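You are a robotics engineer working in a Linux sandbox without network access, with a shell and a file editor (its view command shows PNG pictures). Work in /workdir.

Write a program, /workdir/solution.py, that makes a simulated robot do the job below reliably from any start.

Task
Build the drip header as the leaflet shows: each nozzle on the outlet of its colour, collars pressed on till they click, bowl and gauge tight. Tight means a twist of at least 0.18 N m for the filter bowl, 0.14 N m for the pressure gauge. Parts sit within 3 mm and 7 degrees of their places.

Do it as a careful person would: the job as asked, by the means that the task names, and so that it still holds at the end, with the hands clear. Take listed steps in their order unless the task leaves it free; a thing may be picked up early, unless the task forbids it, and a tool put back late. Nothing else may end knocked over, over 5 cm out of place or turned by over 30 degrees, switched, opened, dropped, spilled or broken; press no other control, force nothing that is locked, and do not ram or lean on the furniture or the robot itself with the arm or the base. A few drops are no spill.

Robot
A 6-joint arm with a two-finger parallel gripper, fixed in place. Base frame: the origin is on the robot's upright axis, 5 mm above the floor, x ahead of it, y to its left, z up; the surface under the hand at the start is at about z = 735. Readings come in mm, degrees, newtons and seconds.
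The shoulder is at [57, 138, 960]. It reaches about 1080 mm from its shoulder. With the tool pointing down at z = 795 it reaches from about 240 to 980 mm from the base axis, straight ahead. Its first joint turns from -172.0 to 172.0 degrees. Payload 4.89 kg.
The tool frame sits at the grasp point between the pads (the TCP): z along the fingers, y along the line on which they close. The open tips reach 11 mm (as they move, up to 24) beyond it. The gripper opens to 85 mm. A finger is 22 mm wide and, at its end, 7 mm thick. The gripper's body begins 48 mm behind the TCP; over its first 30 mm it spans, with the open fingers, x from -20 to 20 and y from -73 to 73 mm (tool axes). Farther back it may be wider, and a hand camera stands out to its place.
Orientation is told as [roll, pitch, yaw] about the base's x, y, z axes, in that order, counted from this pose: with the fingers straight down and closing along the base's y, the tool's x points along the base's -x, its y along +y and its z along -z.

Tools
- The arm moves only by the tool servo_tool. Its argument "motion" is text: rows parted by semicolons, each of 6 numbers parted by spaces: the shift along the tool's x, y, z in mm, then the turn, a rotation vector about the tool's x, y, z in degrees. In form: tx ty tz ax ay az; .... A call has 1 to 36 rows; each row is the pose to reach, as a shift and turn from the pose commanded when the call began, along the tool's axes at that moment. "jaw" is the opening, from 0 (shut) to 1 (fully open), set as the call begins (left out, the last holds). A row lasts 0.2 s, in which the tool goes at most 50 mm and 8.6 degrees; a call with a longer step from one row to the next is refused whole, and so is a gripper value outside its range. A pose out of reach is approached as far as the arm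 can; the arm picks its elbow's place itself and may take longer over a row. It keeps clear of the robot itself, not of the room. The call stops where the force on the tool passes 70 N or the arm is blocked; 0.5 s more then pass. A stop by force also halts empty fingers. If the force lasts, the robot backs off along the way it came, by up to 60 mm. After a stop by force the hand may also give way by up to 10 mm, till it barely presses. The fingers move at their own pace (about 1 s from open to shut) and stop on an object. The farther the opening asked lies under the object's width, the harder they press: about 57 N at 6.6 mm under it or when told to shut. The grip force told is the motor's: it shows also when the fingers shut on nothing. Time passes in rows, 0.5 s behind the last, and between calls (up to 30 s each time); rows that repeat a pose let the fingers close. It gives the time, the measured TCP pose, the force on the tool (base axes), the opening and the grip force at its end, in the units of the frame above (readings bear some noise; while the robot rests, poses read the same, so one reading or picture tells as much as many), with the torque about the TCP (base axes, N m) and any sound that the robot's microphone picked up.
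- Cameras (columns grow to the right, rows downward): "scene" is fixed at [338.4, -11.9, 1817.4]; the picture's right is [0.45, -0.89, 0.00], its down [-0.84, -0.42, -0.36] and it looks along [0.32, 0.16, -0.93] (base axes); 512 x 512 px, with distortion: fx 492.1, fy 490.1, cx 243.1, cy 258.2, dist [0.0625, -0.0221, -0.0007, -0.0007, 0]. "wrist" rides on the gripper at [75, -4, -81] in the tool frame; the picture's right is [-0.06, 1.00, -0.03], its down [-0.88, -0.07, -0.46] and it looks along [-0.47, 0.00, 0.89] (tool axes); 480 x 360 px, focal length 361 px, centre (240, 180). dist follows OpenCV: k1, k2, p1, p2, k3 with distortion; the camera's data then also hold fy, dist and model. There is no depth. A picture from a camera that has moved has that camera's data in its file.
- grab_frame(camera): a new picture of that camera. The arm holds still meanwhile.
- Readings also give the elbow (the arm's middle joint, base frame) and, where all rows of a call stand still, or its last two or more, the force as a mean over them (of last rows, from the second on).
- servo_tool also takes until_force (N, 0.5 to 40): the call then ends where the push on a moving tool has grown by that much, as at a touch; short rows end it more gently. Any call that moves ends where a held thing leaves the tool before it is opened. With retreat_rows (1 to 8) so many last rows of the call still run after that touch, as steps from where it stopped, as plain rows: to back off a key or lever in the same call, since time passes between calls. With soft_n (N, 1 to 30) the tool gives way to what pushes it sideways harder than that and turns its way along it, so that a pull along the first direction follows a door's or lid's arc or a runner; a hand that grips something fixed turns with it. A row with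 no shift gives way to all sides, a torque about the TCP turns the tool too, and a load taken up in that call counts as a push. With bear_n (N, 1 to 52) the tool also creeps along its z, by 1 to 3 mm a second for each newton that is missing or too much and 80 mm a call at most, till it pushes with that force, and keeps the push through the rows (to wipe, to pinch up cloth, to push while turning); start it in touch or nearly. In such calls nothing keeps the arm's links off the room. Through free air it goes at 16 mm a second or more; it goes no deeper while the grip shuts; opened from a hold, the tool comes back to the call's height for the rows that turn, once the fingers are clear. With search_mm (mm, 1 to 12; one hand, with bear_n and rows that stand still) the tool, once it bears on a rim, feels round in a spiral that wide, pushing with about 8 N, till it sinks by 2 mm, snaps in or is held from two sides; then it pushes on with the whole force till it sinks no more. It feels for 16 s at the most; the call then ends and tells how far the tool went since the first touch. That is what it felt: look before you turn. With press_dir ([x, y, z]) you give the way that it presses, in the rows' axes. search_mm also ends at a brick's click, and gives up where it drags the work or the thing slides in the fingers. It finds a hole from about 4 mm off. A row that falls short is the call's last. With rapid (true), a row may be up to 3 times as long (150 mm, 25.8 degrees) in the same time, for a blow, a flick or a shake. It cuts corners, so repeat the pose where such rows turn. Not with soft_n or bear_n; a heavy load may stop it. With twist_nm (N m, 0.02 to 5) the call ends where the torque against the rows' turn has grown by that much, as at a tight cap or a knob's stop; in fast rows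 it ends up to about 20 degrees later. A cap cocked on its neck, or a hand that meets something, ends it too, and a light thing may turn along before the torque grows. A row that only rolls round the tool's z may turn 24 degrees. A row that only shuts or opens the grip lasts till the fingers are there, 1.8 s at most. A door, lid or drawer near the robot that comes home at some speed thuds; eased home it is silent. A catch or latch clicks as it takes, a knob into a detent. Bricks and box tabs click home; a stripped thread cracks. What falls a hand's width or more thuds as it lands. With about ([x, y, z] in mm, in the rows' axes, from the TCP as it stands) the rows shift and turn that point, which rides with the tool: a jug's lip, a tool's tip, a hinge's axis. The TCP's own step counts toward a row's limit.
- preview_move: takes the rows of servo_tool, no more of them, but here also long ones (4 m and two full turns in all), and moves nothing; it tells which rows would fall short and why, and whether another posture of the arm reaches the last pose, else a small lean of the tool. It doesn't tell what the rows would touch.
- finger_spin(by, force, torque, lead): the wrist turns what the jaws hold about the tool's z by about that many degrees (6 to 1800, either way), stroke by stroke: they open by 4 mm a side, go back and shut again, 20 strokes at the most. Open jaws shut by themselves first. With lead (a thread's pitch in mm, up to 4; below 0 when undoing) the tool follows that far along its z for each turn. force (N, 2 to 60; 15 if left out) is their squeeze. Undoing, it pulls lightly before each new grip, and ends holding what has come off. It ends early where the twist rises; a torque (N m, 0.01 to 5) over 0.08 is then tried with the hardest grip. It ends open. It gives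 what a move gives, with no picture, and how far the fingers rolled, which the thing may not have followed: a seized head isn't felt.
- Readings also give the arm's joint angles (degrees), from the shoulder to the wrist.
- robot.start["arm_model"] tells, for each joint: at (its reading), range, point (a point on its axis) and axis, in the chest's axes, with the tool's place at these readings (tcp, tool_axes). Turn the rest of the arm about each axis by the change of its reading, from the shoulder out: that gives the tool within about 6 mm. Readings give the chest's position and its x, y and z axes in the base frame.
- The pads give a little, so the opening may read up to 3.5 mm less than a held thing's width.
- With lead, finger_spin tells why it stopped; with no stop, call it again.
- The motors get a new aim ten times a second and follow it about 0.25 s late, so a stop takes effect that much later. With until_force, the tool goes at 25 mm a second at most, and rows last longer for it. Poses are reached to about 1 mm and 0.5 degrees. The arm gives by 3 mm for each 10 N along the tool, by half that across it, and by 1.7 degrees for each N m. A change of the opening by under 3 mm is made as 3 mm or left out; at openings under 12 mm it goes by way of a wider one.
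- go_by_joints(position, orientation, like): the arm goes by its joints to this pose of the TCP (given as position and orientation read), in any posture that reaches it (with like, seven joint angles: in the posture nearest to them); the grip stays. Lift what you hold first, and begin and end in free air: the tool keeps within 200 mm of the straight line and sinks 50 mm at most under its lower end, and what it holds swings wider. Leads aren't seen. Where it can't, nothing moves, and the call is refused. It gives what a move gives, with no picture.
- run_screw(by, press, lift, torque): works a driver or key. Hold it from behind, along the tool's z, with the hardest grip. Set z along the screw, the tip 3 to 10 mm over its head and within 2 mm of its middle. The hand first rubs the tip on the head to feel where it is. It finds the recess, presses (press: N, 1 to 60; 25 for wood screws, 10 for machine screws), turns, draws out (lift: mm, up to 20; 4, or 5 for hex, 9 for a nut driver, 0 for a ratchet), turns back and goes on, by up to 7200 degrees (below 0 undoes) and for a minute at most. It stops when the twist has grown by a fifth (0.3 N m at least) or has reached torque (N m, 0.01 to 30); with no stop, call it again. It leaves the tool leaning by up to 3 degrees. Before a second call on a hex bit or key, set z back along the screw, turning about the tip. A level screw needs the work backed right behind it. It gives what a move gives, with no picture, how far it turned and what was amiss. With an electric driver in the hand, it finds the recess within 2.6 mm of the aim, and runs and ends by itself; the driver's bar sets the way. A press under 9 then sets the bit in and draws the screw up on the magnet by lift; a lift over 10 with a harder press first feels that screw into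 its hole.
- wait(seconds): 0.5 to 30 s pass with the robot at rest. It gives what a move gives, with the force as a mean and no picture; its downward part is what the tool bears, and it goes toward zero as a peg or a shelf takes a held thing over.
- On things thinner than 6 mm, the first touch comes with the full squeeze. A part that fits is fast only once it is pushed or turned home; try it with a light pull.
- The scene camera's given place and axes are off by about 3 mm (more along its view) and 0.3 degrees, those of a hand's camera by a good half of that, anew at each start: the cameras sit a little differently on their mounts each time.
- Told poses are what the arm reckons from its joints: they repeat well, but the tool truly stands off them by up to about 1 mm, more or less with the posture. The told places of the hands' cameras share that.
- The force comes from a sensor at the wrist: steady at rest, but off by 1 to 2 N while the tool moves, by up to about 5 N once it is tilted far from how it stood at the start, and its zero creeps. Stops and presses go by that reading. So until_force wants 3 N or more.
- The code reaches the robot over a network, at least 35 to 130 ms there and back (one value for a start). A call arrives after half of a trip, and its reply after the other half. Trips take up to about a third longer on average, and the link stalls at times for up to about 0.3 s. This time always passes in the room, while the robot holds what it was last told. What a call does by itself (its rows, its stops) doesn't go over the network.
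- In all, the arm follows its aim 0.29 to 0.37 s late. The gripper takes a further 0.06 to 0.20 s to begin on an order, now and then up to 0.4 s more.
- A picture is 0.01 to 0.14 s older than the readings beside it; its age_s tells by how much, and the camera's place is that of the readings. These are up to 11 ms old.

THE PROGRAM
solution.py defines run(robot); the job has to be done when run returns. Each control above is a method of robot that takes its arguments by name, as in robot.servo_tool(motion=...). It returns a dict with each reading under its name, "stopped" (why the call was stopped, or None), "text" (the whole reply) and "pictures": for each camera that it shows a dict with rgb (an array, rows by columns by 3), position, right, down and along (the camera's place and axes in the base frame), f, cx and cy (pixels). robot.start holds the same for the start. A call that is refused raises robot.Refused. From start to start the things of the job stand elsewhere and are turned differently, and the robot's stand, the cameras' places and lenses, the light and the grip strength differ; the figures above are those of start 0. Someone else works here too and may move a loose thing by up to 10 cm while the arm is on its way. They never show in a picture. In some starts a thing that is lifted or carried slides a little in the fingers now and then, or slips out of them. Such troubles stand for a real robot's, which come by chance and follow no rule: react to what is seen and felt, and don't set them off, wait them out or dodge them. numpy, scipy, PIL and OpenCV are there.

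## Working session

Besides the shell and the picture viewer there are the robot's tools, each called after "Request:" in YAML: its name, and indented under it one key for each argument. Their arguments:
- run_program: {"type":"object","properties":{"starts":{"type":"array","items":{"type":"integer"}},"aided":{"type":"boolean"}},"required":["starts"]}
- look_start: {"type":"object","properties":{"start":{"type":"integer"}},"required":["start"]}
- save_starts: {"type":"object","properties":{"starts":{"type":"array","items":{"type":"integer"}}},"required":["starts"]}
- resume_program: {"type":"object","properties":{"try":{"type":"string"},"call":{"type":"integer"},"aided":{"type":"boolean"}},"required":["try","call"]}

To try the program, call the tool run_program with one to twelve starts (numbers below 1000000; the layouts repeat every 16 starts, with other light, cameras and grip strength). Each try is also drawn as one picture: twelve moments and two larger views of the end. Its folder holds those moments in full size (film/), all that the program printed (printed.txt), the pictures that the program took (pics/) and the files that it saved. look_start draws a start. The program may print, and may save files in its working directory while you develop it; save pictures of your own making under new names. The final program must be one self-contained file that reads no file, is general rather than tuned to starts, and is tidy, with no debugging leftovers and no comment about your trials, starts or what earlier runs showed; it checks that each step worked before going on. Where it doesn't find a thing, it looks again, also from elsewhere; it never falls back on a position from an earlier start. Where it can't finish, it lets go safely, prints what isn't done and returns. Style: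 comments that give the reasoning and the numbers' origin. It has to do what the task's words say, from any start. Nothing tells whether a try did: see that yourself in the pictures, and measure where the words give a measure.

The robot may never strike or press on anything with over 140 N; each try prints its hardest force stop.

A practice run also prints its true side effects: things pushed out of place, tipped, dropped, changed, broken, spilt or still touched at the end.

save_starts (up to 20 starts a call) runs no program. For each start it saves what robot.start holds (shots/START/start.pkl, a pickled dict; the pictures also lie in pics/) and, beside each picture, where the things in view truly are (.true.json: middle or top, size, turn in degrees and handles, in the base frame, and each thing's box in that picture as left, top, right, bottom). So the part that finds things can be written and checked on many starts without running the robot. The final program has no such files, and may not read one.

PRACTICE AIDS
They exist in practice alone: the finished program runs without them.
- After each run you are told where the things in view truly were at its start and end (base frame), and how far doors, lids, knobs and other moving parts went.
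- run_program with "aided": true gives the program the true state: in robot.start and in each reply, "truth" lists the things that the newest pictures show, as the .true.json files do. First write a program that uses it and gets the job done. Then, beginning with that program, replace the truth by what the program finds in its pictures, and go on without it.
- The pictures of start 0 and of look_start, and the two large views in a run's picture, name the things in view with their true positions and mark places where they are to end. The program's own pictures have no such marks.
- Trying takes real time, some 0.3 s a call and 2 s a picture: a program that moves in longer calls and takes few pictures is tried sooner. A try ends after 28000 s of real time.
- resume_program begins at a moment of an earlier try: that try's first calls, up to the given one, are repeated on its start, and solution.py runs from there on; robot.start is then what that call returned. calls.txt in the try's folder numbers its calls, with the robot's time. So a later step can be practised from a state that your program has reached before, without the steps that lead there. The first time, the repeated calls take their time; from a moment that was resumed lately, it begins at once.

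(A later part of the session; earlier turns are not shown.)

```bash
cd /workdir && cat src/a_head.py src/e_find.py
```

```text
"""Builds the drip header in the leaflet's order.

Every part is a body of revolution, so it is found by fitting its outline to the edges in
pictures of the wrist camera. The header is measured first: it gives the table's height, the
kit's size, the colours of the light and the camera's error of place.

Each step then takes a close look at its part, stands it up if it lies, lowers it by touch,
screws it on to a measured twist or presses it home, and checks it in two new pictures. A step
that goes wrong starts over from what the pictures show.
"""

import functools
import itertools
import math
import re
from collections import Counter, namedtuple

import cv2
import numpy as np
from scipy.spatial.transform import Rotation

EX, EY, EZ = np.eye(3)


class Trouble(Exception):
    """A step did not work out; the message says what was seen or felt."""


# --------------------------------------------------------------------------
# Geometry
# --------------------------------------------------------------------------

def unit(v):
    return np.asarray(v, float) / (np.linalg.norm(v) + 1e-12)


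def turn(axis, degrees):
    """Rotation matrix about an axis."""
    return cv2.Rodrigues(unit(axis) * math.radians(degrees))[0]


def turn_vector(degrees):
    """Rotation matrix of a rotation vector."""
    return cv2.Rodrigues(np.radians(np.asarray(degrees, float)))[0]


def cross(a, b):
    """np.cross for two plain vectors, without its overhead."""
    return np.array([a[1] * b[2] - a[2] * b[1], a[2] * b[0] - a[0] * b[2], a[0] * b[1] - a[1] * b[0]])


def angle(a, b):
    return math.degrees(math.acos(np.clip(unit(a) @ unit(b), -1, 1)))


def heading(degrees):
    """Level unit vector."""
    return np.array([math.cos(math.radians(degrees)), math.sin(math.radians(degrees)), 0.0])


def bearing(v):
    return math.degrees(math.atan2(v[1], v[0]))


def frame_about(z, x_hint=EX):
    """Right-handed frame with the given z and an x as near to the hint as can be."""
    z = unit(z)
    if abs(z @ unit(x_hint)) > 0.999:
        x_hint = EY if abs(z[1]) < 0.9 else EX
    y = unit(cross(z, x_hint))
    return np.column_stack([cross(y, z), y, z])


def swing(a, b):
    """The least rotation that takes direction a to direction b."""
    axis = cross(a, b)
    return turn(axis if np.linalg.norm(axis) > 1e-9 else frame_about(a)[:, 0], angle(a, b))


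class Pose:
    """A place p and a rotation R; `a * b` chains two poses, `a(points)` maps points."""

    def __init__(self, p=(0, 0, 0), R=np.eye(3)):
        self.p, self.R = np.array(p, float), np.array(R, float)

    def __call__(self, points):
        return np.asarray(points, float) @ self.R.T + self.p

    def __mul__(self, other):
        return Pose(self(other.p), self.R @ other.R)

    def inverse(self):
        return Pose(-self.R.T @ self.p, self.R.T)

    def local(self, points):
        return (np.asarray(points, float) - self.p) @ self.R

    def shifted(self, by):
        return Pose(self.p + by, self.R)

    def rotation_to(self, other):
        """Rotation vector in degrees, in this pose's axes."""
        return Rotation.from_matrix(self.R.T @ other.R).as_rotvec(degrees=True)

    def toward(self, other, share):
        return Pose(self.p + share * (other.p - self.p), self.R @ turn_vector(share * self.rotation_to(other)))

    @property
    def axis(self):
        return self.R[:, 2]


FINGERS_DOWN = np.diag([-1.0, 1.0, -1.0])


def told_pose(reply):
    turned = Rotation.from_euler("xyz", reply["orientation"], degrees=True).as_matrix()
    return Pose(reply["position"], turned @ FINGERS_DOWN)


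class Kinematics:
    """Closed-form inverse kinematics in the elbow-up posture that the arm starts in.

    Shoulder, elbow and first wrist joint are parallel, so the arm is a two-link
    chain in a vertical plane. The lengths are measured on robot.start["arm_model"].
    """

    TOOL_AT_ZERO = np.array([[-1.0, 0, 0], [0, 0, 1], [0, 1, 0]])  # tool axes with all joints at 0

    def __init__(self, start):
        model, joints = start["arm_model"], [0, 1, 3, 4, 5, 6]
        point, axis = np.array(model["point"])[joints], np.array(model["axis"])[joints]
        self.limits = np.array(model["range"])[joints]
        self.foot = point[0] + start["chest position"]
        tool_z = np.array(model["tool_axes"][2])
        self.upper = np.linalg.norm(cross(point[2] - point[1], axis[1]))
        self.fore = np.linalg.norm(cross(point[3] - point[2], axis[1]))
        self.side = (point[4] - point[0]) @ axis[1]
        self.wrist = abs((point[5] - point[4]) @ axis[4])
        self.hand = (np.array(model["tcp"]) - point[4]) @ tool_z

    def solve(self, pose, margin=4.0):
        """Six joint angles and the arm's joint centres, or None out of reach."""
        centre = pose.p - self.hand * pose.axis
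        x, y, z = centre - self.foot
        if math.hypot(x, y) < self.side + 60:
            return None
        q1 = math.atan2(y, x) - math.asin(self.side / math.hypot(x, y))
        ahead, left = np.array([math.cos(q1), math.sin(q1), 0]), np.array([-math.sin(q1), math.cos(q1), 0])
        M = np.array([ahead, left, EZ]) @ pose.R @ self.TOOL_AT_ZERO.T
        q5 = math.acos(max(-1.0, min(1.0, M[1, 1])))
        pitch, q6 = math.atan2(-M[0, 1], -M[2, 1]), math.atan2(-M[1, 0], M[1, 2])
        u = x * ahead[0] + y * ahead[1] - self.wrist * math.cos(pitch)
        v = z + self.wrist * math.sin(pitch)
        cos_elbow = (u * u + v * v - self.upper ** 2 - self.fore ** 2) / (2 * self.upper * self.fore)
        if abs(cos_elbow) > 1:
            return None
        q3 = math.acos(cos_elbow)
        q2 = math.atan2(u, v) - math.atan2(self.fore * math.sin(q3), self.upper + self.fore * cos_elbow)
        q = np.degrees([q1, q2, q3, q2 + q3 - pitch, q5, q6])
        # A nearly straight elbow or wrist is singular: small tool steps need large joint steps there.
        if (q < self.limits[:, 0] + margin).any() or (q > self.limits[:, 1] - margin).any() \
                or q[2] < 4 * margin or not 5 * margin < q[4] < 180 - 5 * margin:
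            return None
        elbow = self.foot + self.upper * (math.sin(q2) * ahead + math.cos(q2) * EZ)
        first = self.foot + u * ahead + v * EZ
        return q, np.array([elbow, first, first + self.side * left, centre])

    def forward(self, q):
        q1, q2, q3, q4, q5, q6 = q
        plane, pitch = turn(EZ, q1), turn(EY, q2 + q3 - q4)
        centre = turn(EY, q2)[:, 2] * self.upper + turn(EY, q2 + q3)[:, 2] * self.fore \
            + self.side * EY + self.wrist * pitch[:, 0]
        R = plane @ pitch @ turn(EX, -q5) @ turn(EY, q6) @ self.TOOL_AT_ZERO
        return Pose(self.foot + plane @ centre + self.hand * R[:, 2], R)


# --------------------------------------------------------------------------
# Finding the header, the board, the leaflet and the parts
# --------------------------------------------------------------------------

BOARD_Z_GUESS = 745.0  # the task's "about 735" for the table, plus the board; the calibration measures it
CLEAR_MATCH = 0.55  # of edges: well over half of an outline is more than print or clutter can mimic


def colour_spots(view, colour, z):
    """Places on a level of the spots of one colour that are about as large as the header's dots."""
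    _, _, stats, centres = cv2.connectedComponentsWithStats((view.material(colour) > 0.3).astype(np.uint8))
    places = view.on_level(centres[1:], z)
    areas = stats[1:, cv2.CC_STAT_AREA] * (np.linalg.norm(places - view.eye, axis=1) / view.f) ** 2
    return places[(areas > 80) & (areas < 600)]  # a dot has 250 mm2


def header_guesses(view, board_z):
    """Pose and scale of the header for each pair of spots that could be two of its coloured dots."""
    spots = {colour: colour_spots(view, colour, board_z + PLATE_TOP) for colour in COLOURS}
    for first, second in itertools.combinations(COLOURS, 2):
        for a, b in itertools.product(spots[first], spots[second]):
            scale = np.linalg.norm(b - a) / (OUTLET_X[second] - OUTLET_X[first])
            if 0.82 < scale < 1.18:
                R = turn(EZ, bearing(b - a))
                yield Pose(a - R @ [OUTLET_X[first], DOT_Y, PLATE_TOP] * scale, R), scale


def marks_agreement(pose, scale, views, marks=("dot", "outlet")):
    """How well the header's coloured marks show where this pose would have them."""
    pieces = header_bodies(pose, scale)
    return np.mean([colour_agreement(pieces[f"{colour} {mark}"], views) for colour in COLOURS for mark in marks])


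def find_header(views, levels):
    """Rough pose and scale of the header, with the board at the best of these heights; None if it isn't in sight."""
    best, found = 0.45, None  # two stray spots would explain a quarter of the eight coloured marks
    for guess in (guess for z in levels for guess in header_guesses(views[0], z)):
        match = marks_agreement(*guess, views)
        if match > best:
            best, found = match, guess
    return found


def calibrate(views, pose, scale):
    """Header pose, kit scale and the camera's error of place, from pictures taken from several sides."""

    def unpack(x):
        return Pose(pose.p + x[:3], turn(EZ, x[3]) @ pose.R), x[4], Pose(x[5:8], turn_vector(x[8:]))

    def model(x):
        header, size, correction = unpack(x)
        return list(header_bodies(header, size).values()), [view.told * correction for view in views]

    # The camera's spread is the task's figure: some 2 mm and 0.2 degrees.
    spread = [10, 10, 10, 2, 0.05, 2, 2, 2, 0.2, 0.2, 0.2]
    return unpack(fit_edges(model, [0, 0, 0, 0, scale, 0, 0, 0, 0, 0, 0], spread, views, np.geomspace(9, 0.8, 18)))


def sample(views, points, image):
    """Mean of image(view) at each point over the views that show it; NaN where none does."""
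    total, count = np.zeros(len(points)), np.zeros(len(points))
    for view in views:
        pixels = view.project(points)
        shown = view.read(view.free, pixels)
        total += shown * view.read(image(view), pixels)
        count += shown
    return np.where(count > 0, total / np.maximum(count, 1), np.nan)


def measure_palette(views, header):
    """The colours of a strip of board behind the header and of a strip of wood before it."""

    def colour(ys):
        points = header(lattice((-250, 250), ys, (0, 0), step=5))
        return np.nanmedian([sample(views, points, lambda view: view.rgb[..., k]) for k in range(3)], axis=1)

    return Palette(colour((55, 85)), colour((-140, -80)))


def find_board(views, header):
    """The board's rim in the header's frame: where, going outward, grey gives way to wood."""

    def rim(axis, first, last, across):
        steps = np.linspace(first, last, round(abs(last - first)) + 1)
        points = np.zeros((len(steps), len(across), 3))
        points[..., axis], points[..., 1 - axis] = steps[:, None], across
        grey = sample(views, header(points.reshape(-1, 3)), lambda view: view.material("grey"))
        # Grey parts may lie against the rim, so three quarters of a line have to be grey.
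        return steps[np.nansum(grey.reshape(len(steps), -1) - 0.75, axis=1).cumsum().argmax()]

    across = np.linspace(-40, 125, 34)
    left, right = rim(0, -220, -TABLE_HALF_LENGTH, across), rim(0, 220, TABLE_HALF_LENGTH, across)
    along = np.concatenate([np.linspace(left + 10, -220, 30), np.linspace(220, right - 10, 30)])
    return np.array([[left, rim(1, 0, -150, along)], [right, rim(1, 60, 230, along)]])


def find_leaflet(views, world):
    """Pose of the sheet's lower edge: a pale strip of the sheet's width with wood before and beside it."""
    cell, corner = 4.0, np.array([-TABLE_HALF_LENGTH, world.board[1, 1] + 10])
    xs, ys = np.arange(corner[0], TABLE_HALF_LENGTH, cell), np.arange(corner[1], 450, cell)
    points = np.stack([*np.meshgrid(xs, ys), np.full((len(ys), len(xs)), -BOARD_THICKNESS)], -1)
    pale = sample(views, world.frame(points.reshape(-1, 3)), lambda view: view.material("grey"))
    pale = np.nan_to_num(pale - 0.5).reshape(len(ys), len(xs)).astype(np.float32)
    half = LEAFLET_WIDTH / 2
    offsets = np.stack(np.meshgrid(np.arange(-65, 66), np.arange(-35, 36)), -1) * cell
    best = -math.inf, None
    for yaw in range(-30, 31):
        x, y = np.moveaxis(offsets @ turn(EZ, yaw)[:2, :2], -1, 0)
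        pattern = np.where((np.abs(x) < half) & (y > 0), 1, -1) * ((np.abs(x) < half + 40) & (np.abs(y) < 20))
        match = cv2.filter2D(pale, -1, pattern.astype(np.float32), borderType=cv2.BORDER_CONSTANT)
        row, col = np.unravel_index(match.argmax(), match.shape)
        if match[row, col] > best[0]:
            best = match[row, col], Pose((xs[col], ys[row], -BOARD_THICKNESS), turn(EZ, yaw))
    return world.frame * best[1]


def resting(shape, tilt, azimuth, spot, scale):
    """The shape at rest on a level top, with its middle above the spot."""
    axis = heading(azimuth) * math.sin(math.radians(tilt)) + EZ * math.cos(math.radians(tilt))
    body = Body(shape, Pose(spot - axis * shape.middle * scale, frame_about(axis)), scale)
    return body.placed(body.pose.shifted(EZ * (spot[2] - body.rims()[:, 2].min())))


def views_of(point, views, most=4):
    """The nearest views that have the point well in sight."""
    around = point + np.array([(0, 0, 0), (10, 0, 0), (-10, 0, 0), (0, 10, 0), (0, -10, 0)])
    return sorted((view for view in views if view.shows(around).all()),
                  key=lambda view: np.linalg.norm(view.eye - point))[:most]


def promising_spots(kind, spots, views, world):
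    """Those of the spots where the pictures show the part's colour or, for a grey part, clutter."""
    shape = SHAPES[kind]
    tint = {"cartridge": "orange"}.get(kind, kind.split()[0])

    def sign(view):
        span = shape.span * view.f * abs(view.camera.axis[2]) / (view.eye[2] - world.board_z)  # in pixels
        if tint in TINTS:
            return view.material(tint) - 0.4
        if kind == "bowl":  # its middle is clear plastic; the black nut and cap lie around it
            return cv2.blur(view.material("black"), (round(1.8 * span),) * 2) - 0.06
        return view.clutter(2 * math.ceil(0.2 * span)) - 0.11

    middles = np.vstack([spots + EZ * height * world.scale for height in (shape.radius, shape.middle)])
    return spots[(sample(views, middles, sign) > 0).reshape(2, -1).any(0)]  # lying or standing


def slide_over(shape, tilts, spots, views, scale):
    """Tries the shape at these tilts, in all headings, on some neighbouring spots; gives (match, body) pairs."""
    middle, blur, guesses = spots.mean(0), 1.5 if shape.span < 30 else 2.5, []
    sweep = 180 if shape.reversible else 360

    def patches(image, pixels, shifts):
        return cv2.remap(image, (pixels + shifts[:, None]).astype(np.float32), None, cv2.INTER_LINEAR)

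    for tilt in tilts:
        for azimuth in np.linspace(0, sweep, 1 + int(sweep * math.sin(math.radians(tilt)) / 13), endpoint=False):
            body = resting(shape, tilt, azimuth, middle, scale)
            edge = colour = 0
            for view in views:
                points, tangents, skin, material = body.outline(view.eye)
                shifts = view.project(spots - middle + body.centre) - view.project(body.centre)
                pixels, normals = view.normals(*(rows[::1 + len(points) // 70] for rows in (points, tangents)))
                seen = patches(view.edges(blur), pixels, shifts).reshape(len(spots), -1)
                edge = edge + seen @ doubled(normals).ravel() / len(pixels)
                skin, material = (rows[::1 + len(skin) // 25] for rows in (skin, material))
                for name in set(material):
                    pixels = view.project(skin[material == name])
                    colour = colour + patches(view.material(name), pixels, shifts).sum(1) / len(skin)
            match = edge * colour / len(views) ** 2
            for _ in range(2):  # two parts of a kind may stand side by side
                best = match.argmax()
                guesses.append((match[best], body.placed(body.pose.shifted(spots[best] - middle))))
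                match = match * (np.linalg.norm(spots - spots[best], axis=1) > 1.5 * shape.radius)
    return guesses


def tilts_of(shape, posture):
    """The tilts to try for a posture; a fit makes up for some 12 degrees between them."""
    if posture == "leaning":
        return (25, 48, 70) if shape.reversible else (25, 48, 70, 125, 150)
    return [tilt for tilt in shape.rests if (tilt % 180 < 30) == (posture == "standing")]


def guesses_for(kind, tilts, views, world, area, taken):
    """Rough poses for one kind of part, best first, without near repeats."""
    shape = SHAPES[kind]
    step = 2.5 if shape.span < 30 else 4.0
    spots = world.spots(step)
    spots = promising_spots(kind, spots[area(spots)], views, world)
    for body in taken:
        spots = spots[np.linalg.norm((spots - body.centre)[:, :2], axis=1) > (body.shape.radius + shape.radius) / 2]
    tiles = np.floor(spots / [20 * step, 20 * step, 2]) @ [1, 1e3, 1e6]
    guesses, kept = [], []
    for tile in np.unique(tiles):
        group = spots[tiles == tile]
        near = views_of(group.mean(0) + EZ * shape.radius, views, 3)
        if near:
            guesses += [guess for guess in slide_over(shape, tilts, group, near, world.scale) if guess[0] > 0.1]
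    for _, body in sorted(guesses, key=lambda guess: -guess[0]):
        if not any(np.linalg.norm(body.centre - other.centre) < 0.3 * body.span
                   and angle(body.pose.axis, other.pose.axis) < 15 for other in kept):
            kept.append(body)
    return kept


def fair_match(body):
    """The least match of edges to believe in: about half of a standing part's outline.

    A lying part loses its lower edge in its own shadow, and more where bright steel
    mirrors the table or black meets black.
    """
    return 0.46 if body.tilt < 30 else {"gauge": 0.21, "bowl": 0.33}.get(body.kind, 0.38)


def evidence(body, views, others, margin=0.0):
    """How much of the pictures the body explains; 0 if they don't bear it out."""
    edges, length = edge_agreement([body], views, others)
    if edges < fair_match(body) + margin or length < 2 * body.shape.span:
        return 0.0
    colour = colour_agreement(body, views, others)
    return (edges - 0.18) * length * min(colour, 0.8) if colour > 0.35 else 0.0


def find_parts(views, world, area, known=()):
    """The parts that rest in an area (a test on spots), apart from fitted and `known` ones; clearest first.

    Standing parts are looked for first, as they need no search of headings. Only a part that
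    is still missing at the end is looked for leaning on something.
    """
    fixed, parts, candidates = [*world.assembly, *known], [], []
    for posture, margin in (("standing", 0), ("lying", 0), ("leaning", 0.1)):  # the rarer, the clearer it must be
        counted = [*world.fitted, *known, *(body for body in parts if not body.doubtful)]
        counts = Counter(body.kind for body in (counted if posture == "leaning" else world.fitted))
        for kind in Counter(KIT) - counts:
            tilts = tilts_of(SHAPES[kind], posture)
            for guess in guesses_for(kind, tilts, views, world, area, [*known, *parts])[:12 * KIT[kind]]:
                near = views_of(guess.centre, views)
                if near and not any(map(guess.overlaps, fixed + parts)):
                    reaches = np.geomspace(max(3, guess.span / 8), 0.8, 7)
                    body = fit_body(guess, near, reaches, shift=4.0, lean=12.0, others=world.assembly)
                    candidates.append((evidence(body, near, fixed, margin) * world.likelihood(body), body, near))
        for worth, body, near in sorted(candidates, key=lambda candidate: -candidate[0]):
            if worth and not any(map(body.overlaps, fixed + parts)) and evidence(body, near, fixed + parts):
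                match = edge_agreement([body], near, fixed + parts)[0] * world.likelihood(body)
                body.doubtful = match < fair_match(body) + 0.09
                if match >= CLEAR_MATCH or posture != "standing":  # the others wait for their lying rivals
                    parts.append(body)
    return parts
```

```bash
cd /workdir && cat src/f_arm.py src/h_scout.py
```

```text
# --------------------------------------------------------------------------
# Moving the arm
# --------------------------------------------------------------------------

ROW_MM, ROW_DEGREES = 45.0, 8.0  # a little under what servo_tool allows in one row
FREE_AIR = 15.0  # clearance at which the arm may go at full speed


class Arm:
    """The robot's controls, in terms of poses."""

    def __init__(self, robot):
        self.robot, self.kinematics = robot, Kinematics(robot.start)
        self.clicks = 0  # heard so far
        self._note(robot.start)
        self.mount = self.pose.inverse() * camera_pose(robot.start["pictures"]["wrist"])
        self.correction = Pose()  # the camera's true place in its told frame
        self.palette = None       # guessed from each picture till the board has been found
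        self.held = None          # the part in the fingers, as a body in the tool's frame
        self.idle_force = self.force  # what the sensor read when the tool was last in free air

    def _note(self, reply):
        self.reply, self.pose = reply, told_pose(reply)
        self.force, self.gap = np.array(reply["force"], float), reply["finger_gap"]
        self.clicks += bool(re.search("heard:.*(snap|click)", reply.get("text", "")))
        return reply

    @property
    def joints(self):
        return np.delete(self.reply["joint angles"], 2)  # the third reading is a place holder

    @property
    def load(self):
        """The held part in the base frame."""
        return self.held.moved(self.pose)

    def boxes(self):
        """The hand and what it holds."""
        if self.held is None:
            return hand_boxes(self.gap)
        return np.vstack([hand_boxes(self.gap), [[self.held.rims().min(0), self.held.rims().max(0)]]])

    def rows(self, rows, **options):
        motion = "; ".join(" ".join(f"{v:.2f}" for v in row) for row in rows)
        try:
            return self._note(self.robot.servo_tool(motion=motion, **options))
        except self.robot.Refused as refusal:
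            raise Trouble(f"a move was refused: {refusal}") from refusal

    def follow(self, poses, **options):
        """One row for each pose; returns why the arm was stopped, or None."""
        for first in range(0, len(poses), 20):  # 20 rows turn less than 180 degrees
            rows = [[*self.pose.local(pose.p), *self.pose.rotation_to(pose)] for pose in poses[first:first + 20]]
            if self.rows(rows, **options)["stopped"]:
                return self.reply["stopped"]
        return None

    def line(self, goal, step=ROW_MM, **options):
        """Straight to the goal, `step` mm a row."""
        count = math.ceil(max(np.linalg.norm(goal.p - self.pose.p) / step,
                              np.linalg.norm(self.pose.rotation_to(goal)) / ROW_DEGREES, 1))
        return self.follow([self.pose.toward(goal, (i + 1) / count) for i in range(count)] + [goal], **options)

    def settle(self, goal):
        """Takes out what it can of a move's miss; the motors' aim changes in steps of a millimetre."""
        for _ in range(2):
            miss = (goal.p - self.pose.p) * [1, 1, 0]
            if np.abs(miss).max() > 0.6:
                self.line(self.pose.shifted(np.sign(miss) * (np.abs(miss) > 0.6) * (np.abs(miss) - 0.2)))

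    def feel(self, goal, step=4.0, force=6.0):
        """Straight to the goal, but no farther than a touch; tells whether there was one."""
        return bool(self.line(goal, step, until_force=force))

    def sink(self, depth, step=2.0, force=5.0):
        return self.feel(self.pose.shifted(-depth * EZ), step, force)

    def stay(self, count, **options):
        return self.rows([np.zeros(6)] * count, **options)

    def nudge(self):
        """Aims 3 mm farther along the tool: a push of up to 10 N more that can't run on if the part gives way."""
        self.rows([(0, 0, deeper, 0, 0, 0) for deeper in (1, 2, 3, 3, 3)])

    def wiggle(self):
        """Feels round in a spiral, under the push that the tool has, till it sinks; it can't run on then either."""
        z = self.pose.p[2]
        spiral = [np.zeros(3)] + [(1 + i / 6) * heading(55 * i) for i in range(19)]  # out to 4 mm
        for shift in np.diff(spiral, axis=0):
            if self.rows([(*shift, 0, 0, 0)])["stopped"] or self.pose.p[2] < z - 1.5:
                return

    def ease_off(self):
        """Takes the push off the tool: the arm is sprung by 0.3 mm for each newton."""
        for _ in range(4):
            push = self.force[2] - self.idle_force[2]
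            if push > 2.5:
                self.line(self.pose.shifted(0.3 * push * EZ))

    def jaw(self, gap):
        self.stay(1, jaw=float(np.clip(gap / FULL_GAP, 0, 1)))

    def view(self):
        picture = self.robot.grab_frame(camera="wrist")["pictures"]["wrist"]
        return View(picture, self.mount, self.gap, self.correction, self.palette)

    def looking_at(self, point, distance, azimuth, slant):
        """Tool pose that has the camera look at a point, toward an azimuth and `slant` degrees off the plumb."""
        along = heading(azimuth) * math.sin(math.radians(slant)) - EZ * math.cos(math.radians(slant))
        right = heading(azimuth + 90)
        camera = Pose(point - distance * along, np.column_stack([right, cross(along, right), along]))
        return camera * self.mount.inverse()

    def _leg(self, start, start_joints, goal, step):
        """Poses on a straight line, turned the way the joints allow; None if it leaves the arm's reach."""
        solved = self.kinematics.solve(goal, margin=1.5)
        if solved is None:
            return None
        change = solved[0] - start_joints

        def pose_at(share):
            return Pose(start.p + share * (goal.p - start.p), self.kinematics.forward(start_joints + share * change).R)

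        marks = [pose_at(share) for share in np.linspace(0, 1, 9)]
        turning = 8 * max(np.linalg.norm(a.rotation_to(b)) for a, b in zip(marks, marks[1:]))
        count = math.ceil(max(np.linalg.norm(goal.p - start.p) / step, 1.05 * turning / ROW_DEGREES, 1))
        poses = [pose_at((i + 1) / count) for i in range(count)]
        solutions = [self.kinematics.solve(pose, margin=1.0) for pose in poses]
        if any(s is None for s in solutions) or \
                np.abs(np.diff([start_joints] + [s[0] for s in solutions], axis=0)).max() > 45:
            return None
        return poses

    def _raised(self, pose, z, pull):
        inward = unit((self.kinematics.foot - pose.p) * [1, 1, 0])
        return pose.shifted((z - pose.p[2]) * EZ + pull * inward)

    def route(self, goal, obstacles):
        """Rows to the goal, or None: straight if that is in free air, else slowly up, across and slowly down."""
        start, boxes = self.pose, self.boxes()
        corners = box_corners(boxes).reshape(-1, 3)
        pace = ROW_MM / 2 if self.held else ROW_MM  # round parts are carried gently, or one that falls rolls far

        def room(pose):
            return obstacles.clearance(pose, boxes, FREE_AIR, margin=0) if obstacles else FREE_AIR

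        def across(pose):  # above all loose parts, since they may have been moved
            return room(pose) >= FREE_AIR and (not obstacles or pose(corners)[:, 2].min() > obstacles.world.parts_top)

        def way_at(end):
            least = room(end)
            return (pace if least >= FREE_AIR else 12), lambda pose: room(pose) >= min(least - 0.5, 5)

        leave, cruise, arrive = way_at(start), (pace, across), way_at(goal)
        top = max(start.p[2], goal.p[2])
        plans = [[(goal, *cruise)]] + [
            [(self._raised(start, top + lift, out), *leave),
             (self._raised(goal, top + lift, back), *cruise),
             (goal, *arrive)]
            for out, back in sorted(itertools.product((0, 50, 130), repeat=2), key=sum)
            for lift in (0, 25, 55, 90, 140, 200)]
        for plan in plans:
            if not all(across(stop) for stop, _, _ in plan[:2]):
                continue
            poses, here, joints = [], start, self.joints
            for stop, step, safe in plan:
                leg = self._leg(here, joints, stop, step)
                if not leg or not all(safe(b) and safe(a.toward(b, 0.5)) for a, b in zip([here] + leg, leg)):
                    break
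                poses += leg + [stop]  # the repeated row keeps the arm from cutting the corner
                here, joints = stop, self.kinematics.solve(stop, margin=0)[0]
            else:
                return poses
        return None

    def go(self, poses):
        if poses is None:
            raise Trouble("there is no clear way for the arm")
        if self.follow(poses):
            raise Trouble(f"the arm was stopped on its way: {self.reply['stopped']}")
        self.idle_force = self.force

    def travel(self, goal, obstacles):
        self.go(self.route(goal, obstacles))

    def withdraw(self, by):
        """Straight out from among things, slowly at first; if something holds the hand back, it goes in again."""
        start = self.pose
        for _ in range(2):  # once, the end of a push may feel like a pull
            way = [self.pose.toward(start.shifted(by), min(row / 12, 1) ** 2) for row in range(1, 14)]
            if not self.follow(way, until_force=6):
                self.idle_force = self.force
                return
        self.feel(start, step=1)
        raise Trouble("something holds the hand back")


# --------------------------------------------------------------------------
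# Looking about
# --------------------------------------------------------------------------

HEADER_MATCH = 0.3  # of edges; in the hand's shadow, half of the header's outline is black on black
CLOSE, WIDE = 70.0, 160.0  # radii of a look at a part, and of a search for one that was moved or dropped
SEARCH_AZIMUTHS = (120, 60, 90, 150, 30)  # against the header, from which to go over the whole table for a lost part


def apart(a, b):
    """Level distance."""
    return np.linalg.norm((a - b)[..., :2], axis=-1)


class Scout:
    """Takes the wrist camera round and keeps the world up to date."""

    def __init__(self, arm):
        self.arm, self.world = arm, None
        self.misses = []  # places where a grasp came to nothing
        self.searches = list(SEARCH_AZIMUTHS)  # those not yet tried since a part was last found

    def obstacles(self, without=()):
        """None before the table has been surveyed; till then the hand stays high."""
        return self.world and Obstacles(self.world, self.arm.kinematics, without)

    def look(self, point, distance, azimuth, slant, unlike=()):
        """A picture of the point from about this side, unlike some earlier views; if possible, unobstructed."""
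        arm, obstacles = self.arm, self.obstacles()
        around = [body for body in self.world.loose + self.world.assembly
                  if apart(body.centre, point) > body.shape.radius] if self.world else []
        tall = [body for body in around
                if body.centre[2] > point[2] + 30 and apart(body.centre, point) > body.shape.radius + 20]
        ring = point + np.array([20 * heading(degrees) for degrees in range(0, 360, 90)])
        sights = [(body, point[None]) for body in around], [(body, ring) for body in tall]
        changes = sorted(itertools.product(range(-120, 121, 10), range(-21, 36, 7), (0, 60)),
                         key=lambda change: np.abs(change) @ [1, 2, 1])
        for screens, (aside, lower, farther) in itertools.product((sights[0] + sights[1], sights[0], []), changes):
            pose = arm.looking_at(point, distance + farther, azimuth + aside, slant + lower)
            eye = pose(arm.mount.p)
            if arm.kinematics.solve(pose) is None or any(angle(eye - point, view.eye - point) < 22 for view in unlike) \
                    or obstacles and obstacles.clearance(pose, hand_boxes(FULL_GAP), FREE_AIR) < FREE_AIR \
                    or any(body.hides(points, eye).any() for body, points in screens):
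                continue
            poses = arm.route(pose, obstacles)
            if poses:
                arm.go(poses)
                if arm.gap < FULL_GAP - 3:
                    arm.jaw(FULL_GAP)
                return arm.view()
        raise Trouble(f"there is no place from which to look at {point.round()}")

    def two_looks(self, point, distance, azimuth, slant=28):
        first = self.look(point, distance, azimuth - 40, slant)
        return [first, self.look(point, distance, azimuth + 40, slant, [first])]

    def _spot_header(self, board_z):
        """Rough poses of the header, from a sweep high over the table."""
        for direction in (20, 40, 0, 60, -20, -45, 30, 10):
            view = self.look(620 * heading(direction) + board_z * EZ, 500, direction + 15, 10)  # at middling reach
            found = find_header([view], [board_z])
            if found:
                yield found[0]

    def _measure_header(self):
        sides = (75, 90, 28), (75, 0, 28), (-110, 0, 28), (-100, 90, 5), (-60, 90, 50), (-100, 180, 28), (20, 180, 28)
        for pose in self._spot_header(BOARD_Z_GUESS):
            views = [self.look(pose([x, 0, 40]), 280, bearing(pose.R[:, 0]) + azimuth, slant)
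                     for x, azimuth, slant in sides]
            found = find_header(views, BOARD_Z_GUESS + np.arange(-30, 31, 5))
            if found is None:
                continue
            pose, scale, correction = calibrate(views, *found)
            if all(edge_agreement(header_bodies(pose, scale).values(), [view])[0] > 0.45 for view in views):
                self.arm.correction, self.arm.palette = correction, measure_palette(views, pose)
                return World(pose, scale)
        raise Trouble("the header was not found")

    def _sweep(self, frame, rows, azimuth):
        """Overlapping pictures along the table, for each (y, slant) of the rows; the way back is staggered."""
        there, back = range(-420, 421, 140), range(490, -491, -140)
        return [self.look(frame([x, y, 0]), 350, bearing(frame.R[:, 0]) + azimuth, slant)
                for (y, slant), xs in zip(rows, itertools.cycle((there, back))) for x in xs]

    def survey(self):
        world = self._measure_header()
        views = self._sweep(world.frame, [(-70, 12), (110, 22)], 90)
        world.board = find_board(views, world.frame)
        world.leaflet = find_leaflet(views, world)
        self.world = world
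        views += self._sweep(world.frame, [(190, 15)], 90)  # near the leaflet, now that the hand can keep clear of it
        world.loose = find_parts(views, world, lambda spots: apart(spots, world.frame.p) >= 0)

    def search_table(self, azimuth):
        world = self.world
        views = self._sweep(world.frame, [(-170, 10), (0, 8), (150, 15)], azimuth)
        world.loose = find_parts(views, world, lambda spots: apart(spots, world.frame.p) >= 0)

    def inspect(self, point, radius):
        """Finds the parts round a point from two sides; gives them and notes them in the world."""
        world = self.world
        views = self.two_looks(point, 130 + 1.3 * radius, bearing(point))
        known = [body for body in world.loose if apart(body.centre, point) > radius]
        found = find_parts(views, world, lambda spots: apart(spots, point) < radius, known)
        for i, body in enumerate(found):
            body = body.reversed() if body.shape.reversible and body.tilt > 90 else body
            others = [*world.assembly, *found[:i], *found[i + 1:]]
            if body.tilt < 10:  # the board's rim, the lowest step there is, tilts a collar by 14 degrees or more
                upright = body.placed(Pose(body.centre - EZ * body.shape.middle * body.scale))
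                found[i] = fit_body(upright, views, (1.5, 1, 0.8), shift=1.0, lean=0.001, others=others)
            else:  # the fit from a coarse guess may not have got all the way
                found[i] = max(body, fit_body(body, views, np.geomspace(3, 0.8, 7), others=others),
                               key=lambda fit: edge_agreement([fit], views, others)[0])
        # A neighbour that was hidden this time is kept as it was last seen.
        world.loose = found + [old for old in world.loose if not any(old.overlaps(body) for body in found)]
        return found

    def confirm(self, guess):
        """The part as a close look shows it; None if it is no longer about there."""
        world = self.world
        world.loose.remove(guess)
        same = [body for body in self.inspect(guess.centre, CLOSE)
                if body.kind == guess.kind and apart(body.centre, guess.centre) < 30]
        if not same and sum(body.kind == guess.kind for body in world.loose + world.fitted) < KIT[guess.kind]:
            self.inspect(guess.centre, WIDE)
        return min(same, key=lambda body: apart(body.centre, guess.centre), default=None)

    def locate(self, kind):
        """A loose part of this kind, freshly measured."""

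        def trouble(body):
            return sum(apart(body.centre, miss) < 15 for miss in self.misses), body.doubtful, 30 < body.tilt < 150

        for _ in range(12):
            guesses = [body for body in self.world.loose if body.kind == kind]
            if guesses:
                body = self.confirm(min(guesses, key=trouble))
                if body:
                    self.searches = list(SEARCH_AZIMUTHS)
                    return body
            elif self.searches:
                self.search_table(self.searches.pop(0))
        raise Trouble(f"no loose {kind} is to be seen")

    def track_header(self, guess, x, views, reaches, others=()):
        """Fits the header to pictures of its place x, from a rough pose; tells whether they show it there."""
        world = self.world
        bodies = [body.moved(guess * world.header.inverse()) for body in world.assembly]
        motion = fit_slide(bodies, guess(x * world.scale * EX), views, reaches, others)
        moved = [body.moved(motion) for body in bodies]
        seen = all(edge_agreement(moved, [view], others)[0] > HEADER_MATCH for view in views)
        if seen:
            world.move_header(motion * guess)
        return seen

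    def view_header(self, x, z):
        """Two pictures of a place on the header. If it has been moved, it is found anew by its coloured dots."""
        world = self.world

        def on_board(pose):
            return Pose([*pose.p[:2], world.board_z], pose.R)

        for rough in itertools.chain([world.header], self._spot_header(world.board_z)):
            world.move_header(on_board(rough))
            views = self.two_looks(world.on_header(x, z), 240, bearing(rough.R[:, 1]), 35)
            guesses = [world.header] + [  # the nozzles could pass for dots, but seem too far apart
                on_board(pose) for view in views for pose, scale in header_guesses(view, world.board_z)
                if abs(scale - world.scale) < 0.04]
            # By its edges alone, the header would also fit one outlet farther along.
            guesses.sort(key=lambda pose: marks_agreement(pose, world.scale, views, ["dot"]) < 0.3)
            if any(self.track_header(guess, x, views, (7, 5, 3, 2, 1.2, 0.8)) for guess in guesses):
                return views
        raise Trouble("the header was not found again")
```

```bash
cd /workdir && cat src/i_handle.py src/j_job.py
```

```text
# --------------------------------------------------------------------------
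# Taking parts and setting them down
# --------------------------------------------------------------------------

SQUEEZE = 3.5  # mm under a part's width: about 20 N, the lightest grip that these jaws have
STILL_THERE = 0.22  # match of edges that will do in the hand's shadow; an empty spot matches by next to nothing


class Handler:
    def __init__(self, scout):
        self.scout, self.arm, self.world = scout, scout.arm, scout.world
        self.width = 0.0  # of what the fingers were last shut on

    def planner(self, without=()):
        return Planner(self.world, self.arm.kinematics, without)

    def holding(self):
        """The pads give by up to 3.5 mm; a part that lies askew keeps the fingers wider than its width."""
        return self.arm.reply["gripper_force"] > 5 and -4 < self.arm.gap - self.width < 2

    def check_grip(self):
        if not self.holding():
            raise Trouble(f"the {self.arm.held.kind} has left the fingers")

    def shut_on(self, width):
        self.width = width
        self.arm.jaw(width - SQUEEZE)
        if not self.holding():
            raise Trouble(f"the fingers closed to {self.arm.gap:.1f} mm, not on a part {width:.1f} mm wide")

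    def let_go(self, opening):
        self.arm.ease_off()
        self.arm.jaw(opening)
        self.arm.held = None

    def lift(self, by):
        """Lifts the held part out. One that is fast is let go, or the header would come along."""
        part = self.arm.load
        try:
            self.arm.withdraw(by)
        except Trouble:
            self.let_go(self.width + 8)
            self.world.unchecked = [part]
            raise
        self.check_grip()

    def pick(self, body, grasp):
        arm, world = self.arm, self.world
        others = [other for other in world.loose + world.assembly if other is not body]
        arm.jaw(grasp.opening)
        arm.travel(grasp.tool.shifted(APPROACH * grasp.way), self.scout.obstacles())

        # A last look: the part may have been moved meanwhile, and this picture shares the grasp's error of posture.
        view = arm.view()
        motion = fit_slide([body], body.centre, [view], (2.5, 1.5, 0.8), others)
        part = grasp.body.moved(motion)
        if apart(part.centre, body.centre) > 3 or edge_agreement([part], [view], others)[0] < STILL_THERE:
            self.scout.misses.append(body.centre)
            raise Trouble(f"the {body.kind} is not where it was seen")
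        shift = part.centre - body.centre
        part, goal = grasp.body.moved(Pose(shift)), grasp.tool.shifted(shift)
        arm.settle(goal.shifted(APPROACH * grasp.way))
        try:
            if arm.feel(arm.pose.shifted(grasp.way * ((goal.p - arm.pose.p) @ grasp.way)), step=3):
                raise Trouble(f"the fingers touched something on their way to the {body.kind}")
            self.shut_on(grasp.grip.width)
        except Trouble:
            self.scout.misses.append(body.centre)
            self.let_go(grasp.opening)
            arm.withdraw(APPROACH * grasp.way)
            raise

        # The jaws have centred and squared the part. If it stood, its height and tilt are beyond doubt.
        pose = arm.pose.inverse() * part.pose
        centre = arm.pose.local(part.centre) * [1, 0, 1]
        axis = unit(pose.axis * (EY if abs(pose.axis[1]) > 0.5 else EX + EZ))
        squared = Pose(centre - axis * part.shape.middle * part.scale, swing(pose.axis, axis) @ pose.R)
        doubt = 0.001 if body.tilt < 1 else 1.0
        part = fit_body(part.placed(arm.pose * squared), [arm.view()], (2, 1.2, 0.8), shift=(0.5, 0.5, 0.3 * doubt),
                        lean=(0.001, doubt), others=others)
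        arm.held = part.moved(arm.pose.inverse())
        world.loose.remove(body)
        self.lift(APPROACH * grasp.way)

    def has_slid(self, view):
        """Looks at the part in the fingers and notes its new place if it has moved in them."""
        arm, part = self.arm, self.arm.load
        self.check_grip()

        def match(body):  # little of it shows between the fingers, so a short outline counts for less
            matches = edge_matches([body], view)[0]
            return matches.sum() / (len(matches) + 10)

        guesses = [part.moved(Pose(-drop * EZ)) for drop in (0, 3, 6)]
        best = max((fit_body(guess, [view], (2, 1.2, 0.8), shift=(1.0, 0.1, 2.0), lean=(0.001, 5.0))
                    for guess in guesses), key=match)
        # One picture tells little about depth, so only what shows across the line of sight counts.
        shown = max(np.linalg.norm(cross(best.at(end) - part.at(end), unit(part.at(end) - view.eye)))
                    for end in (0, part.shape.height))
        if shown < 1 or match(best) < match(part) + 0.2:
            return False
        arm.held = best.moved(arm.pose.inverse())
        return True

    def _placing(self, tilt):
        """Where to set the held part down; one that is to lie is laid so that it can be stood up from there."""
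        held, planner = self.arm.held, self.planner()
        poses = list(itertools.islice(planner.placings(held, self.width, tilt, fall=4), 1 if tilt == 0 else 40))
        useful = (pose for pose in poses[::3] if tilt == 0 or planner.next_move(held.moved(pose), last_resort=False))
        return next(itertools.chain(useful, poses), None)

    def set_down(self, tilt):
        """Sets the held part on a free spot, at this tilt if the grip allows it."""
        arm = self.arm
        for _ in range(3):
            tilts = [tilt] + [other for other in arm.held.shape.rests if other not in (tilt, RIM_TILT)]
            as_held = angle(arm.held.pose.axis, -EZ)
            pose = next(filter(None, map(self._placing, tilts + [as_held])), None)
            if pose is None:
                raise Trouble(f"there is no free spot for the {arm.held.kind}")
            arm.travel(pose.shifted(25 * EZ), self.scout.obstacles())
            if not self.has_slid(arm.view()):
                break
        arm.sink(38, force=4)
        part = arm.load
        self.let_go(release_gap(arm.held))
        self.world.loose.insert(0, part)
        arm.withdraw(APPROACH * EZ)
        return part

    def make_room(self, body):
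        """Takes the nearest neighbour that can be gripped away to a free spot."""
        neighbours = [other for other in self.world.loose
                      if other is not body and apart(other.centre, body.centre) < 120]
        for other in sorted(neighbours, key=lambda other: apart(other.centre, body.centre)):
            if self.planner([other]).next_move(other):
                other = self.scout.confirm(other)
                move = other and self.planner([other]).next_move(other)
                if move:
                    self.pick(other, move[0])
                    self.set_down(move[1] or 0)
                return
        self.scout.misses.append(body.centre)
        raise Trouble(f"the fingers can't get at the {body.kind}")

    def fetch(self, kind, body=None):
        """Ends with a part of this kind (this very one, if given) in a top grip."""
        for _ in range(6):
            body = body or self.scout.locate(kind)
            move = self.planner([body]).next_move(body)
            if move is None:
                body = self.make_room(body)
                continue
            grasp, tilt = move
            self.pick(body, grasp)
            if tilt is None:
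                return
            body = self.scout.confirm(self.set_down(tilt))
        raise Trouble(f"the {kind} could not be stood up")

    def free_hand(self):
        """After a mishap: gets the hand empty and into free air."""
        arm = self.arm
        if arm.held and self.holding():
            arm.ease_off()
            self.set_down(0)
        elif arm.held:
            kind, below = arm.held.kind, arm.load.centre
            arm.held = None
            arm.stay(10)  # two seconds for the part to come to rest
            below[2] = self.world.floor(below)
            self.world.loose.insert(0, Body(SHAPES[kind], Pose(below), self.world.scale))
            self.scout.confirm(self.world.loose[0])
        else:
            self.let_go(self.width + 8 if self.holding() else arm.gap)  # it may still grip a part that is screwed on
            if arm.pose.p[2] < self.world.board_z + 170 and arm.kinematics.solve(arm.pose.shifted(APPROACH * EZ)):
                arm.withdraw(APPROACH * EZ)


# --------------------------------------------------------------------------
# Building the header
# --------------------------------------------------------------------------

# Heights of a part's underside above the board, at the kit's nominal size: where it meets what it goes over or
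# into (mouth), where it is far enough on to be let go (rest), and where it is home (seat). They follow from the
# shapes above and the depth of threads and bores. `tight` is the task's twist.
Step = namedtuple("Step", "name kind x mouth rest seat tight", defaults=[None])

STEPS = [  # in the leaflet's order
    Step("filter cartridge", "cartridge", FILTER_X, SPIGOT_TOP, 60.5, 60.2),
    Step("filter bowl", "bowl", FILTER_X, 121.0, FILTER_TOP, 48.2, 0.18),
    Step("pressure gauge", "gauge", GAUGE_X, STUD_TOP, 57.8, 52.3, 0.14),
    *(Step(f"strainer in the {c} outlet", "strainer", x, OUTLET_TOP, 44.4, 44.4) for c, x in OUTLET_X.items()),
    *(Step(f"{c} nozzle", f"{c} nozzle", x, 74.4, 66.2, 66.2) for c, x in OUTLET_X.items()),
    *(Step(f"collar on the {c} outlet", "collar", x, 114.2, 65.1, 58.3) for c, x in OUTLET_X.items()),
]
HOVER = 14.0       # over the mouth, for the picture that lines the part up
SLACK = 1.8        # by which a height may miss and still count as reached; touch and pictures are good to 1 mm
OVERTIGHTEN = 1.4  # margin on the task's twist, for the thread's own friction and the sensor's noise
ATTEMPTS = 8       # for each step
LANE = 95.0        # from the pipe, for carrying: the bowl's radius, half of the shut fingers' width, and free air
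LANE_END = 240.0   # from the header's middle: a little past its ends


class Fitter:
    def __init__(self, handler):
        self.handler, self.scout, self.arm, self.world = handler, handler.scout, handler.arm, handler.world
        self.done = []           # steps, in the order of world.fitted
        self.earlier_clicks = 0  # those heard before the step in hand
        self.twists = {}         # with which the screwed parts were left

    @property
    def to_do(self):
        return [step for step in STEPS if step not in self.done]

    def part_at(self, step, height):
        return Body(SHAPES[step.kind], Pose(self.world.on_header(step.x, height)), self.world.scale)

    def width(self, kind):
        return 2 * SHAPES[kind].walls[0][0] * self.world.scale

    def height(self, point):
        return (point[2] - self.world.board_z) / self.world.scale

    def hand_over(self, step, tips, gap, yaw):
        """Pose of the upright hand on a step's axis, with its fingertips at this height."""
        R = turn(EZ, yaw) @ self.world.header.R @ FINGERS_DOWN
        return Pose(self.world.on_header(step.x, tips) + tip_reach(gap) * EZ, R)

    def free_yaws(self, step, tips, gap, yaws):
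        obstacles = self.scout.obstacles([body for body in self.world.assembly + self.world.unchecked
                                          if apart(body.centre, self.world.on_header(step.x, 0)) < 5])
        return [yaw for yaw in yaws if all(
            obstacles.clearance(self.hand_over(step, tips + up, gap, yaw), hand_boxes(gap, padded=True), 2) >= 2
            for up in (0, 40, 90))]

    def stroke(self, step):
        """Yaw against the header at which to put a part on, and how far the hand can turn clockwise from there."""
        tips, gap = step.seat + TOP_GRIP[step.kind.split()[-1]], self.width(step.kind) + 8
        if not step.tight:  # jaws across the pipe, camera on the side where nothing has been fitted yet
            free = self.free_yaws(step, tips, gap, (180, 195, 165, 210, 150, 0, 15, -15))
            if free:
                return free[0], 0
        free = {yaw % 360 for yaw in self.free_yaws(step, tips, gap, range(0, 360, 5))}
        for length in range(160, 39, -10):
            for first in sorted(free, key=lambda yaw: abs(yaw - 180)):
                if all((first - turned) % 360 in free for turned in range(0, length + 1, 5)):
                    return first, length
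        raise Trouble("there is no room for the hand at the header")

    def carry_beside(self, goal):
        """Takes the held part low and round the header to beside the goal: should it slip, it won't fall far."""
        arm, world, obstacles = self.arm, self.world, self.scout.obstacles()
        x, y, _ = world.header.local(arm.pose.p)
        lane = -LANE if y < 0 and abs(x) < LANE_END else LANE  # rather behind it, away from the table's edge
        z = max(world.parts_top + 8 - world.board_z, APPROACH) + arm.held.pose.p[2]
        for along in (np.clip(x, -LANE_END, LANE_END), world.header.local(goal.p)[0]):
            stop = Pose(world.header([along, lane, z]), goal.R)
            poses = obstacles.clearance(stop, arm.boxes(), FREE_AIR) >= FREE_AIR and arm.route(stop, obstacles)
            if poses:
                arm.go(poses)

    def line_up(self, step):
        """Brings the held part plumb over its place, by a picture that shows both."""
        arm, yaw = self.arm, self.stroke(step)[0]

        def pose(height):
            R = self.hand_over(step, 0, arm.gap, yaw).R
            R = swing(R @ arm.held.pose.axis, EZ) @ R
            return Pose(self.world.on_header(step.x, height) - R @ arm.held.pose.p, R)

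        if not self.world.over_plate(arm.pose.p):
            self.carry_beside(pose(step.mouth))
        for _ in range(3):
            arm.travel(pose(step.mouth + HOVER), self.scout.obstacles())
            view = arm.view()
            slid = self.handler.has_slid(view)
            if angle(arm.held.pose.axis, -EZ) > 6 or abs(arm.held.centre[0]) > 3:
                raise Trouble(f"the {step.kind} sits askew in the fingers")
            if not slid:
                break
        if not self.scout.track_header(self.world.header, step.x, [view], (2.5, 1.5, 1, 0.8), [arm.load]):
            raise Trouble("the header is not where it was seen")
        arm.settle(pose(step.mouth + HOVER))

    def lower(self, step):
        """Lowers the held part till it rests, or as far as the fingertips may go with it."""
        arm, scale = self.arm, self.world.scale
        goal = step.rest
        if step.kind == "strainer":  # it goes deeper into the outlet than the fingers can follow
            goal = max(goal, OUTLET_TOP + 4 - (arm.held.pose.p[2] - tip_reach(arm.gap)) / scale)

        def left():
            return (self.height(arm.load.pose.p) - goal) * scale

        for _ in range(4):
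            arm.sink(left() + 2)
            self.handler.check_grip()
            # Caught on a rim: its chamfer takes a miss of a millimetre under a light push, the spiral a larger one.
            caught = max(SLACK, left() - 1.5)
            if left() > caught:
                arm.nudge()
            if left() > caught and step.kind == "strainer":  # search_mm would run the fingertips into the outlet
                arm.wiggle()
            elif left() > caught:
                arm.stay(5, bear_n=8, search_mm=3)
            if left() <= SLACK:
                return
            if left() > caught:
                break
            arm.ease_off()
        short = left()
        arm.ease_off()
        self.handler.lift((step.mouth + HOVER - self.height(arm.load.pose.p)) * scale * EZ)
        raise Trouble(f"the {step.kind} stopped {short:.0f} mm short of its place")

    def reach(self, step, pose):
        """Takes the open hand to a pose on the step's axis."""
        arm = self.arm
        if apart(arm.pose.p, pose.p) > 6:
            arm.jaw(self.width(step.kind) + 8)
            arm.travel(pose.shifted(APPROACH * EZ), self.scout.obstacles())
        if arm.feel(pose):
            raise Trouble(f"the fingers touched something on their way to the {step.kind}")
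        arm.settle(pose)

    def screw(self, step):
        """Runs the part down its thread, stroke by stroke, and tightens it."""
        arm, handler, width = self.arm, self.handler, self.width(step.kind)
        yaw, length = self.stroke(step)
        start = self.hand_over(step, step.seat + TOP_GRIP[step.kind], width, yaw)

        def take_anew():
            """Gives the torque that the sensor reads with the fingers free."""
            handler.let_go(width + 8)
            arm.line(start)
            arm.settle(start)
            zero = arm.reply["torque"][2]
            handler.shut_on(width)
            return zero

        if not handler.holding():
            self.reach(step, start)
            handler.shut_on(width)
        stroke = [(0, 0, 0, 0, 0, turned) for turned in range(5, length + 1, 5)]  # slowly: a stop comes 0.3 s late
        for _ in range(math.ceil(1800 / length)):  # the threads take about three turns
            resists = arm.rows(stroke, bear_n=8, twist_nm=0.08)["stopped"]
            if resists and self.tighten(step, take_anew()):
                return
            take_anew()
        raise Trouble(f"the {step.kind} turns without getting tight")

    def tighten(self, step, zero):
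        """Turns on, by 45 degrees at most, till the part is firm and the twist is there at rest; tells whether it is.

        Bearing down keeps the loose header from turning along. The twist grows slowly while the
        seal is squeezed. At the thread's end only the arm gives, by 1.7 degrees for each N m, so
        there a step of half a degree makes it jump, by some 0.3 N m at most.
        """
        arm, wanted = self.arm, step.tight * OVERTIGHTEN

        def twist_after(degrees):
            return arm.rows([(0, 0, 0, 0, 0, degrees)])["torque"][2] - zero

        arm.jaw(0)
        twist = arm.stay(4, bear_n=16)["torque"][2] - zero
        for _ in range(90):
            before, twist = twist, twist_after(0.5)
            firm = twist > before + 0.06 or twist > 2 * wanted
            if firm and twist >= wanted:
                self.twists[step.kind] = twist_after(0)
                if self.twists[step.kind] >= wanted:
                    return True
        return False

    def press(self, step, top):
        """Presses a strainer or collar home with the fingertips, which unlike a grip can't slip."""
        arm, scale = self.arm, self.world.scale
        collar = step.kind == "collar"
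        gap = self.width("red nozzle") + 5 if collar else 0  # astride the nozzle, or shut
        above = self.hand_over(step, top + 8, gap, self.stroke(step)[0])
        self.reach(step, above)
        arm.jaw(gap)

        def left():
            return (self.height(arm.pose.p - tip_reach(gap) * EZ) - step.seat - SHAPES[step.kind].height) * scale

        def home():  # a collar clicks in its last millimetre, so only the sound tells
            return arm.clicks > self.earlier_clicks if collar else left() < SLACK

        if not arm.sink(left() + 5):
            raise Trouble(f"the fingertips felt no {step.kind}")
        for push in (20, 35, 45, 52) if collar else (8, 16, 30):  # a click may take up to 49 N
            arm.stay(6, bear_n=push)
            if home():
                break
        if collar and not home():  # the sensor's zero may have crept
            arm.nudge()
        short = left()
        self.handler.let_go(gap + 8 if collar else 0)
        if short > SLACK:
            raise Trouble(f"the {step.kind} stays {short:.0f} mm short of its seat")

    def find_on_header(self, step):
        """The step's part, if pictures show it on its axis at any height."""
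        shape = SHAPES[step.kind]
        views = self.scout.view_header(step.x, step.seat + shape.middle)
        others = self.world.assembly
        guess = max((self.part_at(step, height) for height in np.arange(step.seat, step.mouth + 1, 1.0)),
                    key=lambda part: edge_agreement([part], views, others)[0] * colour_agreement(part, views, others))
        part = fit_body(guess, views, (1.5, 1, 0.8), shift=1.0, lean=2.0, others=others)
        # Half of the outline or more shows if the part is there; what it would cover shares a quarter of it at most.
        if edge_agreement([part], views, others)[0] > 0.36 and colour_agreement(part, views, others) > 0.4:
            return part
        return None

    def put_on(self, step, part):
        """Gets the part to rest in its place, unless it already does; gives it as it sits there."""
        handler, world = self.handler, self.world
        if part and (self.height(part.pose.p) < step.rest + SLACK or not handler.planner([part]).top_grasp(part)):
            return part
        world.loose += [part] if part else []
        handler.fetch(step.kind, part)
        self.line_up(step)
        self.lower(step)
        part, self.arm.held = self.arm.load, None  # from here on it belongs to the header and must not be lifted
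        return part

    def fasten(self, step, part):
        if step.tight:
            self.screw(step)
        if self.handler.holding():
            self.handler.let_go(self.width(step.kind) + 8)
        if step.kind in ("strainer", "collar"):
            self.press(step, self.height(part.at(part.shape.height)))
        self.handler.free_hand()

    def check(self, step):
        part, place = self.find_on_header(step), self.part_at(step, step.seat)
        if part is None:
            raise Trouble(f"the {step.kind} is not to be seen in its place")
        miss = np.linalg.norm(part.centre - place.centre)
        if miss > 2.5 or part.tilt > 6:  # a little under the task's 3 mm and 7 degrees
            raise Trouble(f"the {step.kind} sits {miss:.1f} mm and {part.tilt:.0f} degrees off its place")
        self.done.append(step)
        self.world.fitted.append(place)
        self.world.unchecked = []

    def take_stock(self):
        """Checks anew the parts that nothing holds down yet, since a falling part may have knocked one off."""
        for step in {step.x: step for step in STEPS if step in self.done}.values():
            if not step.tight and step.kind != "collar":
                self.world.unchecked = [self.world.fitted.pop(self.done.index(step))]
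                self.done.remove(step)
                self.check(step)

    def fit(self, step, again):
        world = self.world
        self.handler.free_hand()
        part, world.unchecked = self.find_on_header(step) if again else None, []
        if part is None:
            self.earlier_clicks = self.arm.clicks
            if again:
                self.take_stock()
        world.unchecked = [self.put_on(step, part)]
        self.fasten(step, world.unchecked[0])
        self.check(step)

    def build(self):
        attempts = Counter()
        while self.to_do:
            step = self.to_do[0]
            attempts[step] += 1
            if attempts[step] > ATTEMPTS:
                raise Trouble(f"gave up after {ATTEMPTS} attempts")
            try:
                self.fit(step, again=attempts[step] > 1)
            except Trouble as trouble:
                print(f"{step.name}: {trouble}")
        twists = ", ".join(f"{kind} {twist:.2f} N m" for kind, twist in self.twists.items())
        print(f"Tightened: {twists}. Clicks heard: {self.arm.clicks}.")


def run(robot):
    scout, to_do = Scout(Arm(robot)), STEPS
    try:
        scout.survey()
        fitter = Fitter(Handler(scout))
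        try:
            fitter.build()
        finally:
            to_do = fitter.to_do
            fitter.handler.free_hand()
            scout.look(scout.world.on_header(0, 50), 420, bearing(scout.world.header.R[:, 1]), 35)
    except Trouble as trouble:
        print(f"Stopped: {trouble}")
    print("Not done: " + ", ".join(step.name for step in to_do) if to_do else "The header is built.")
```

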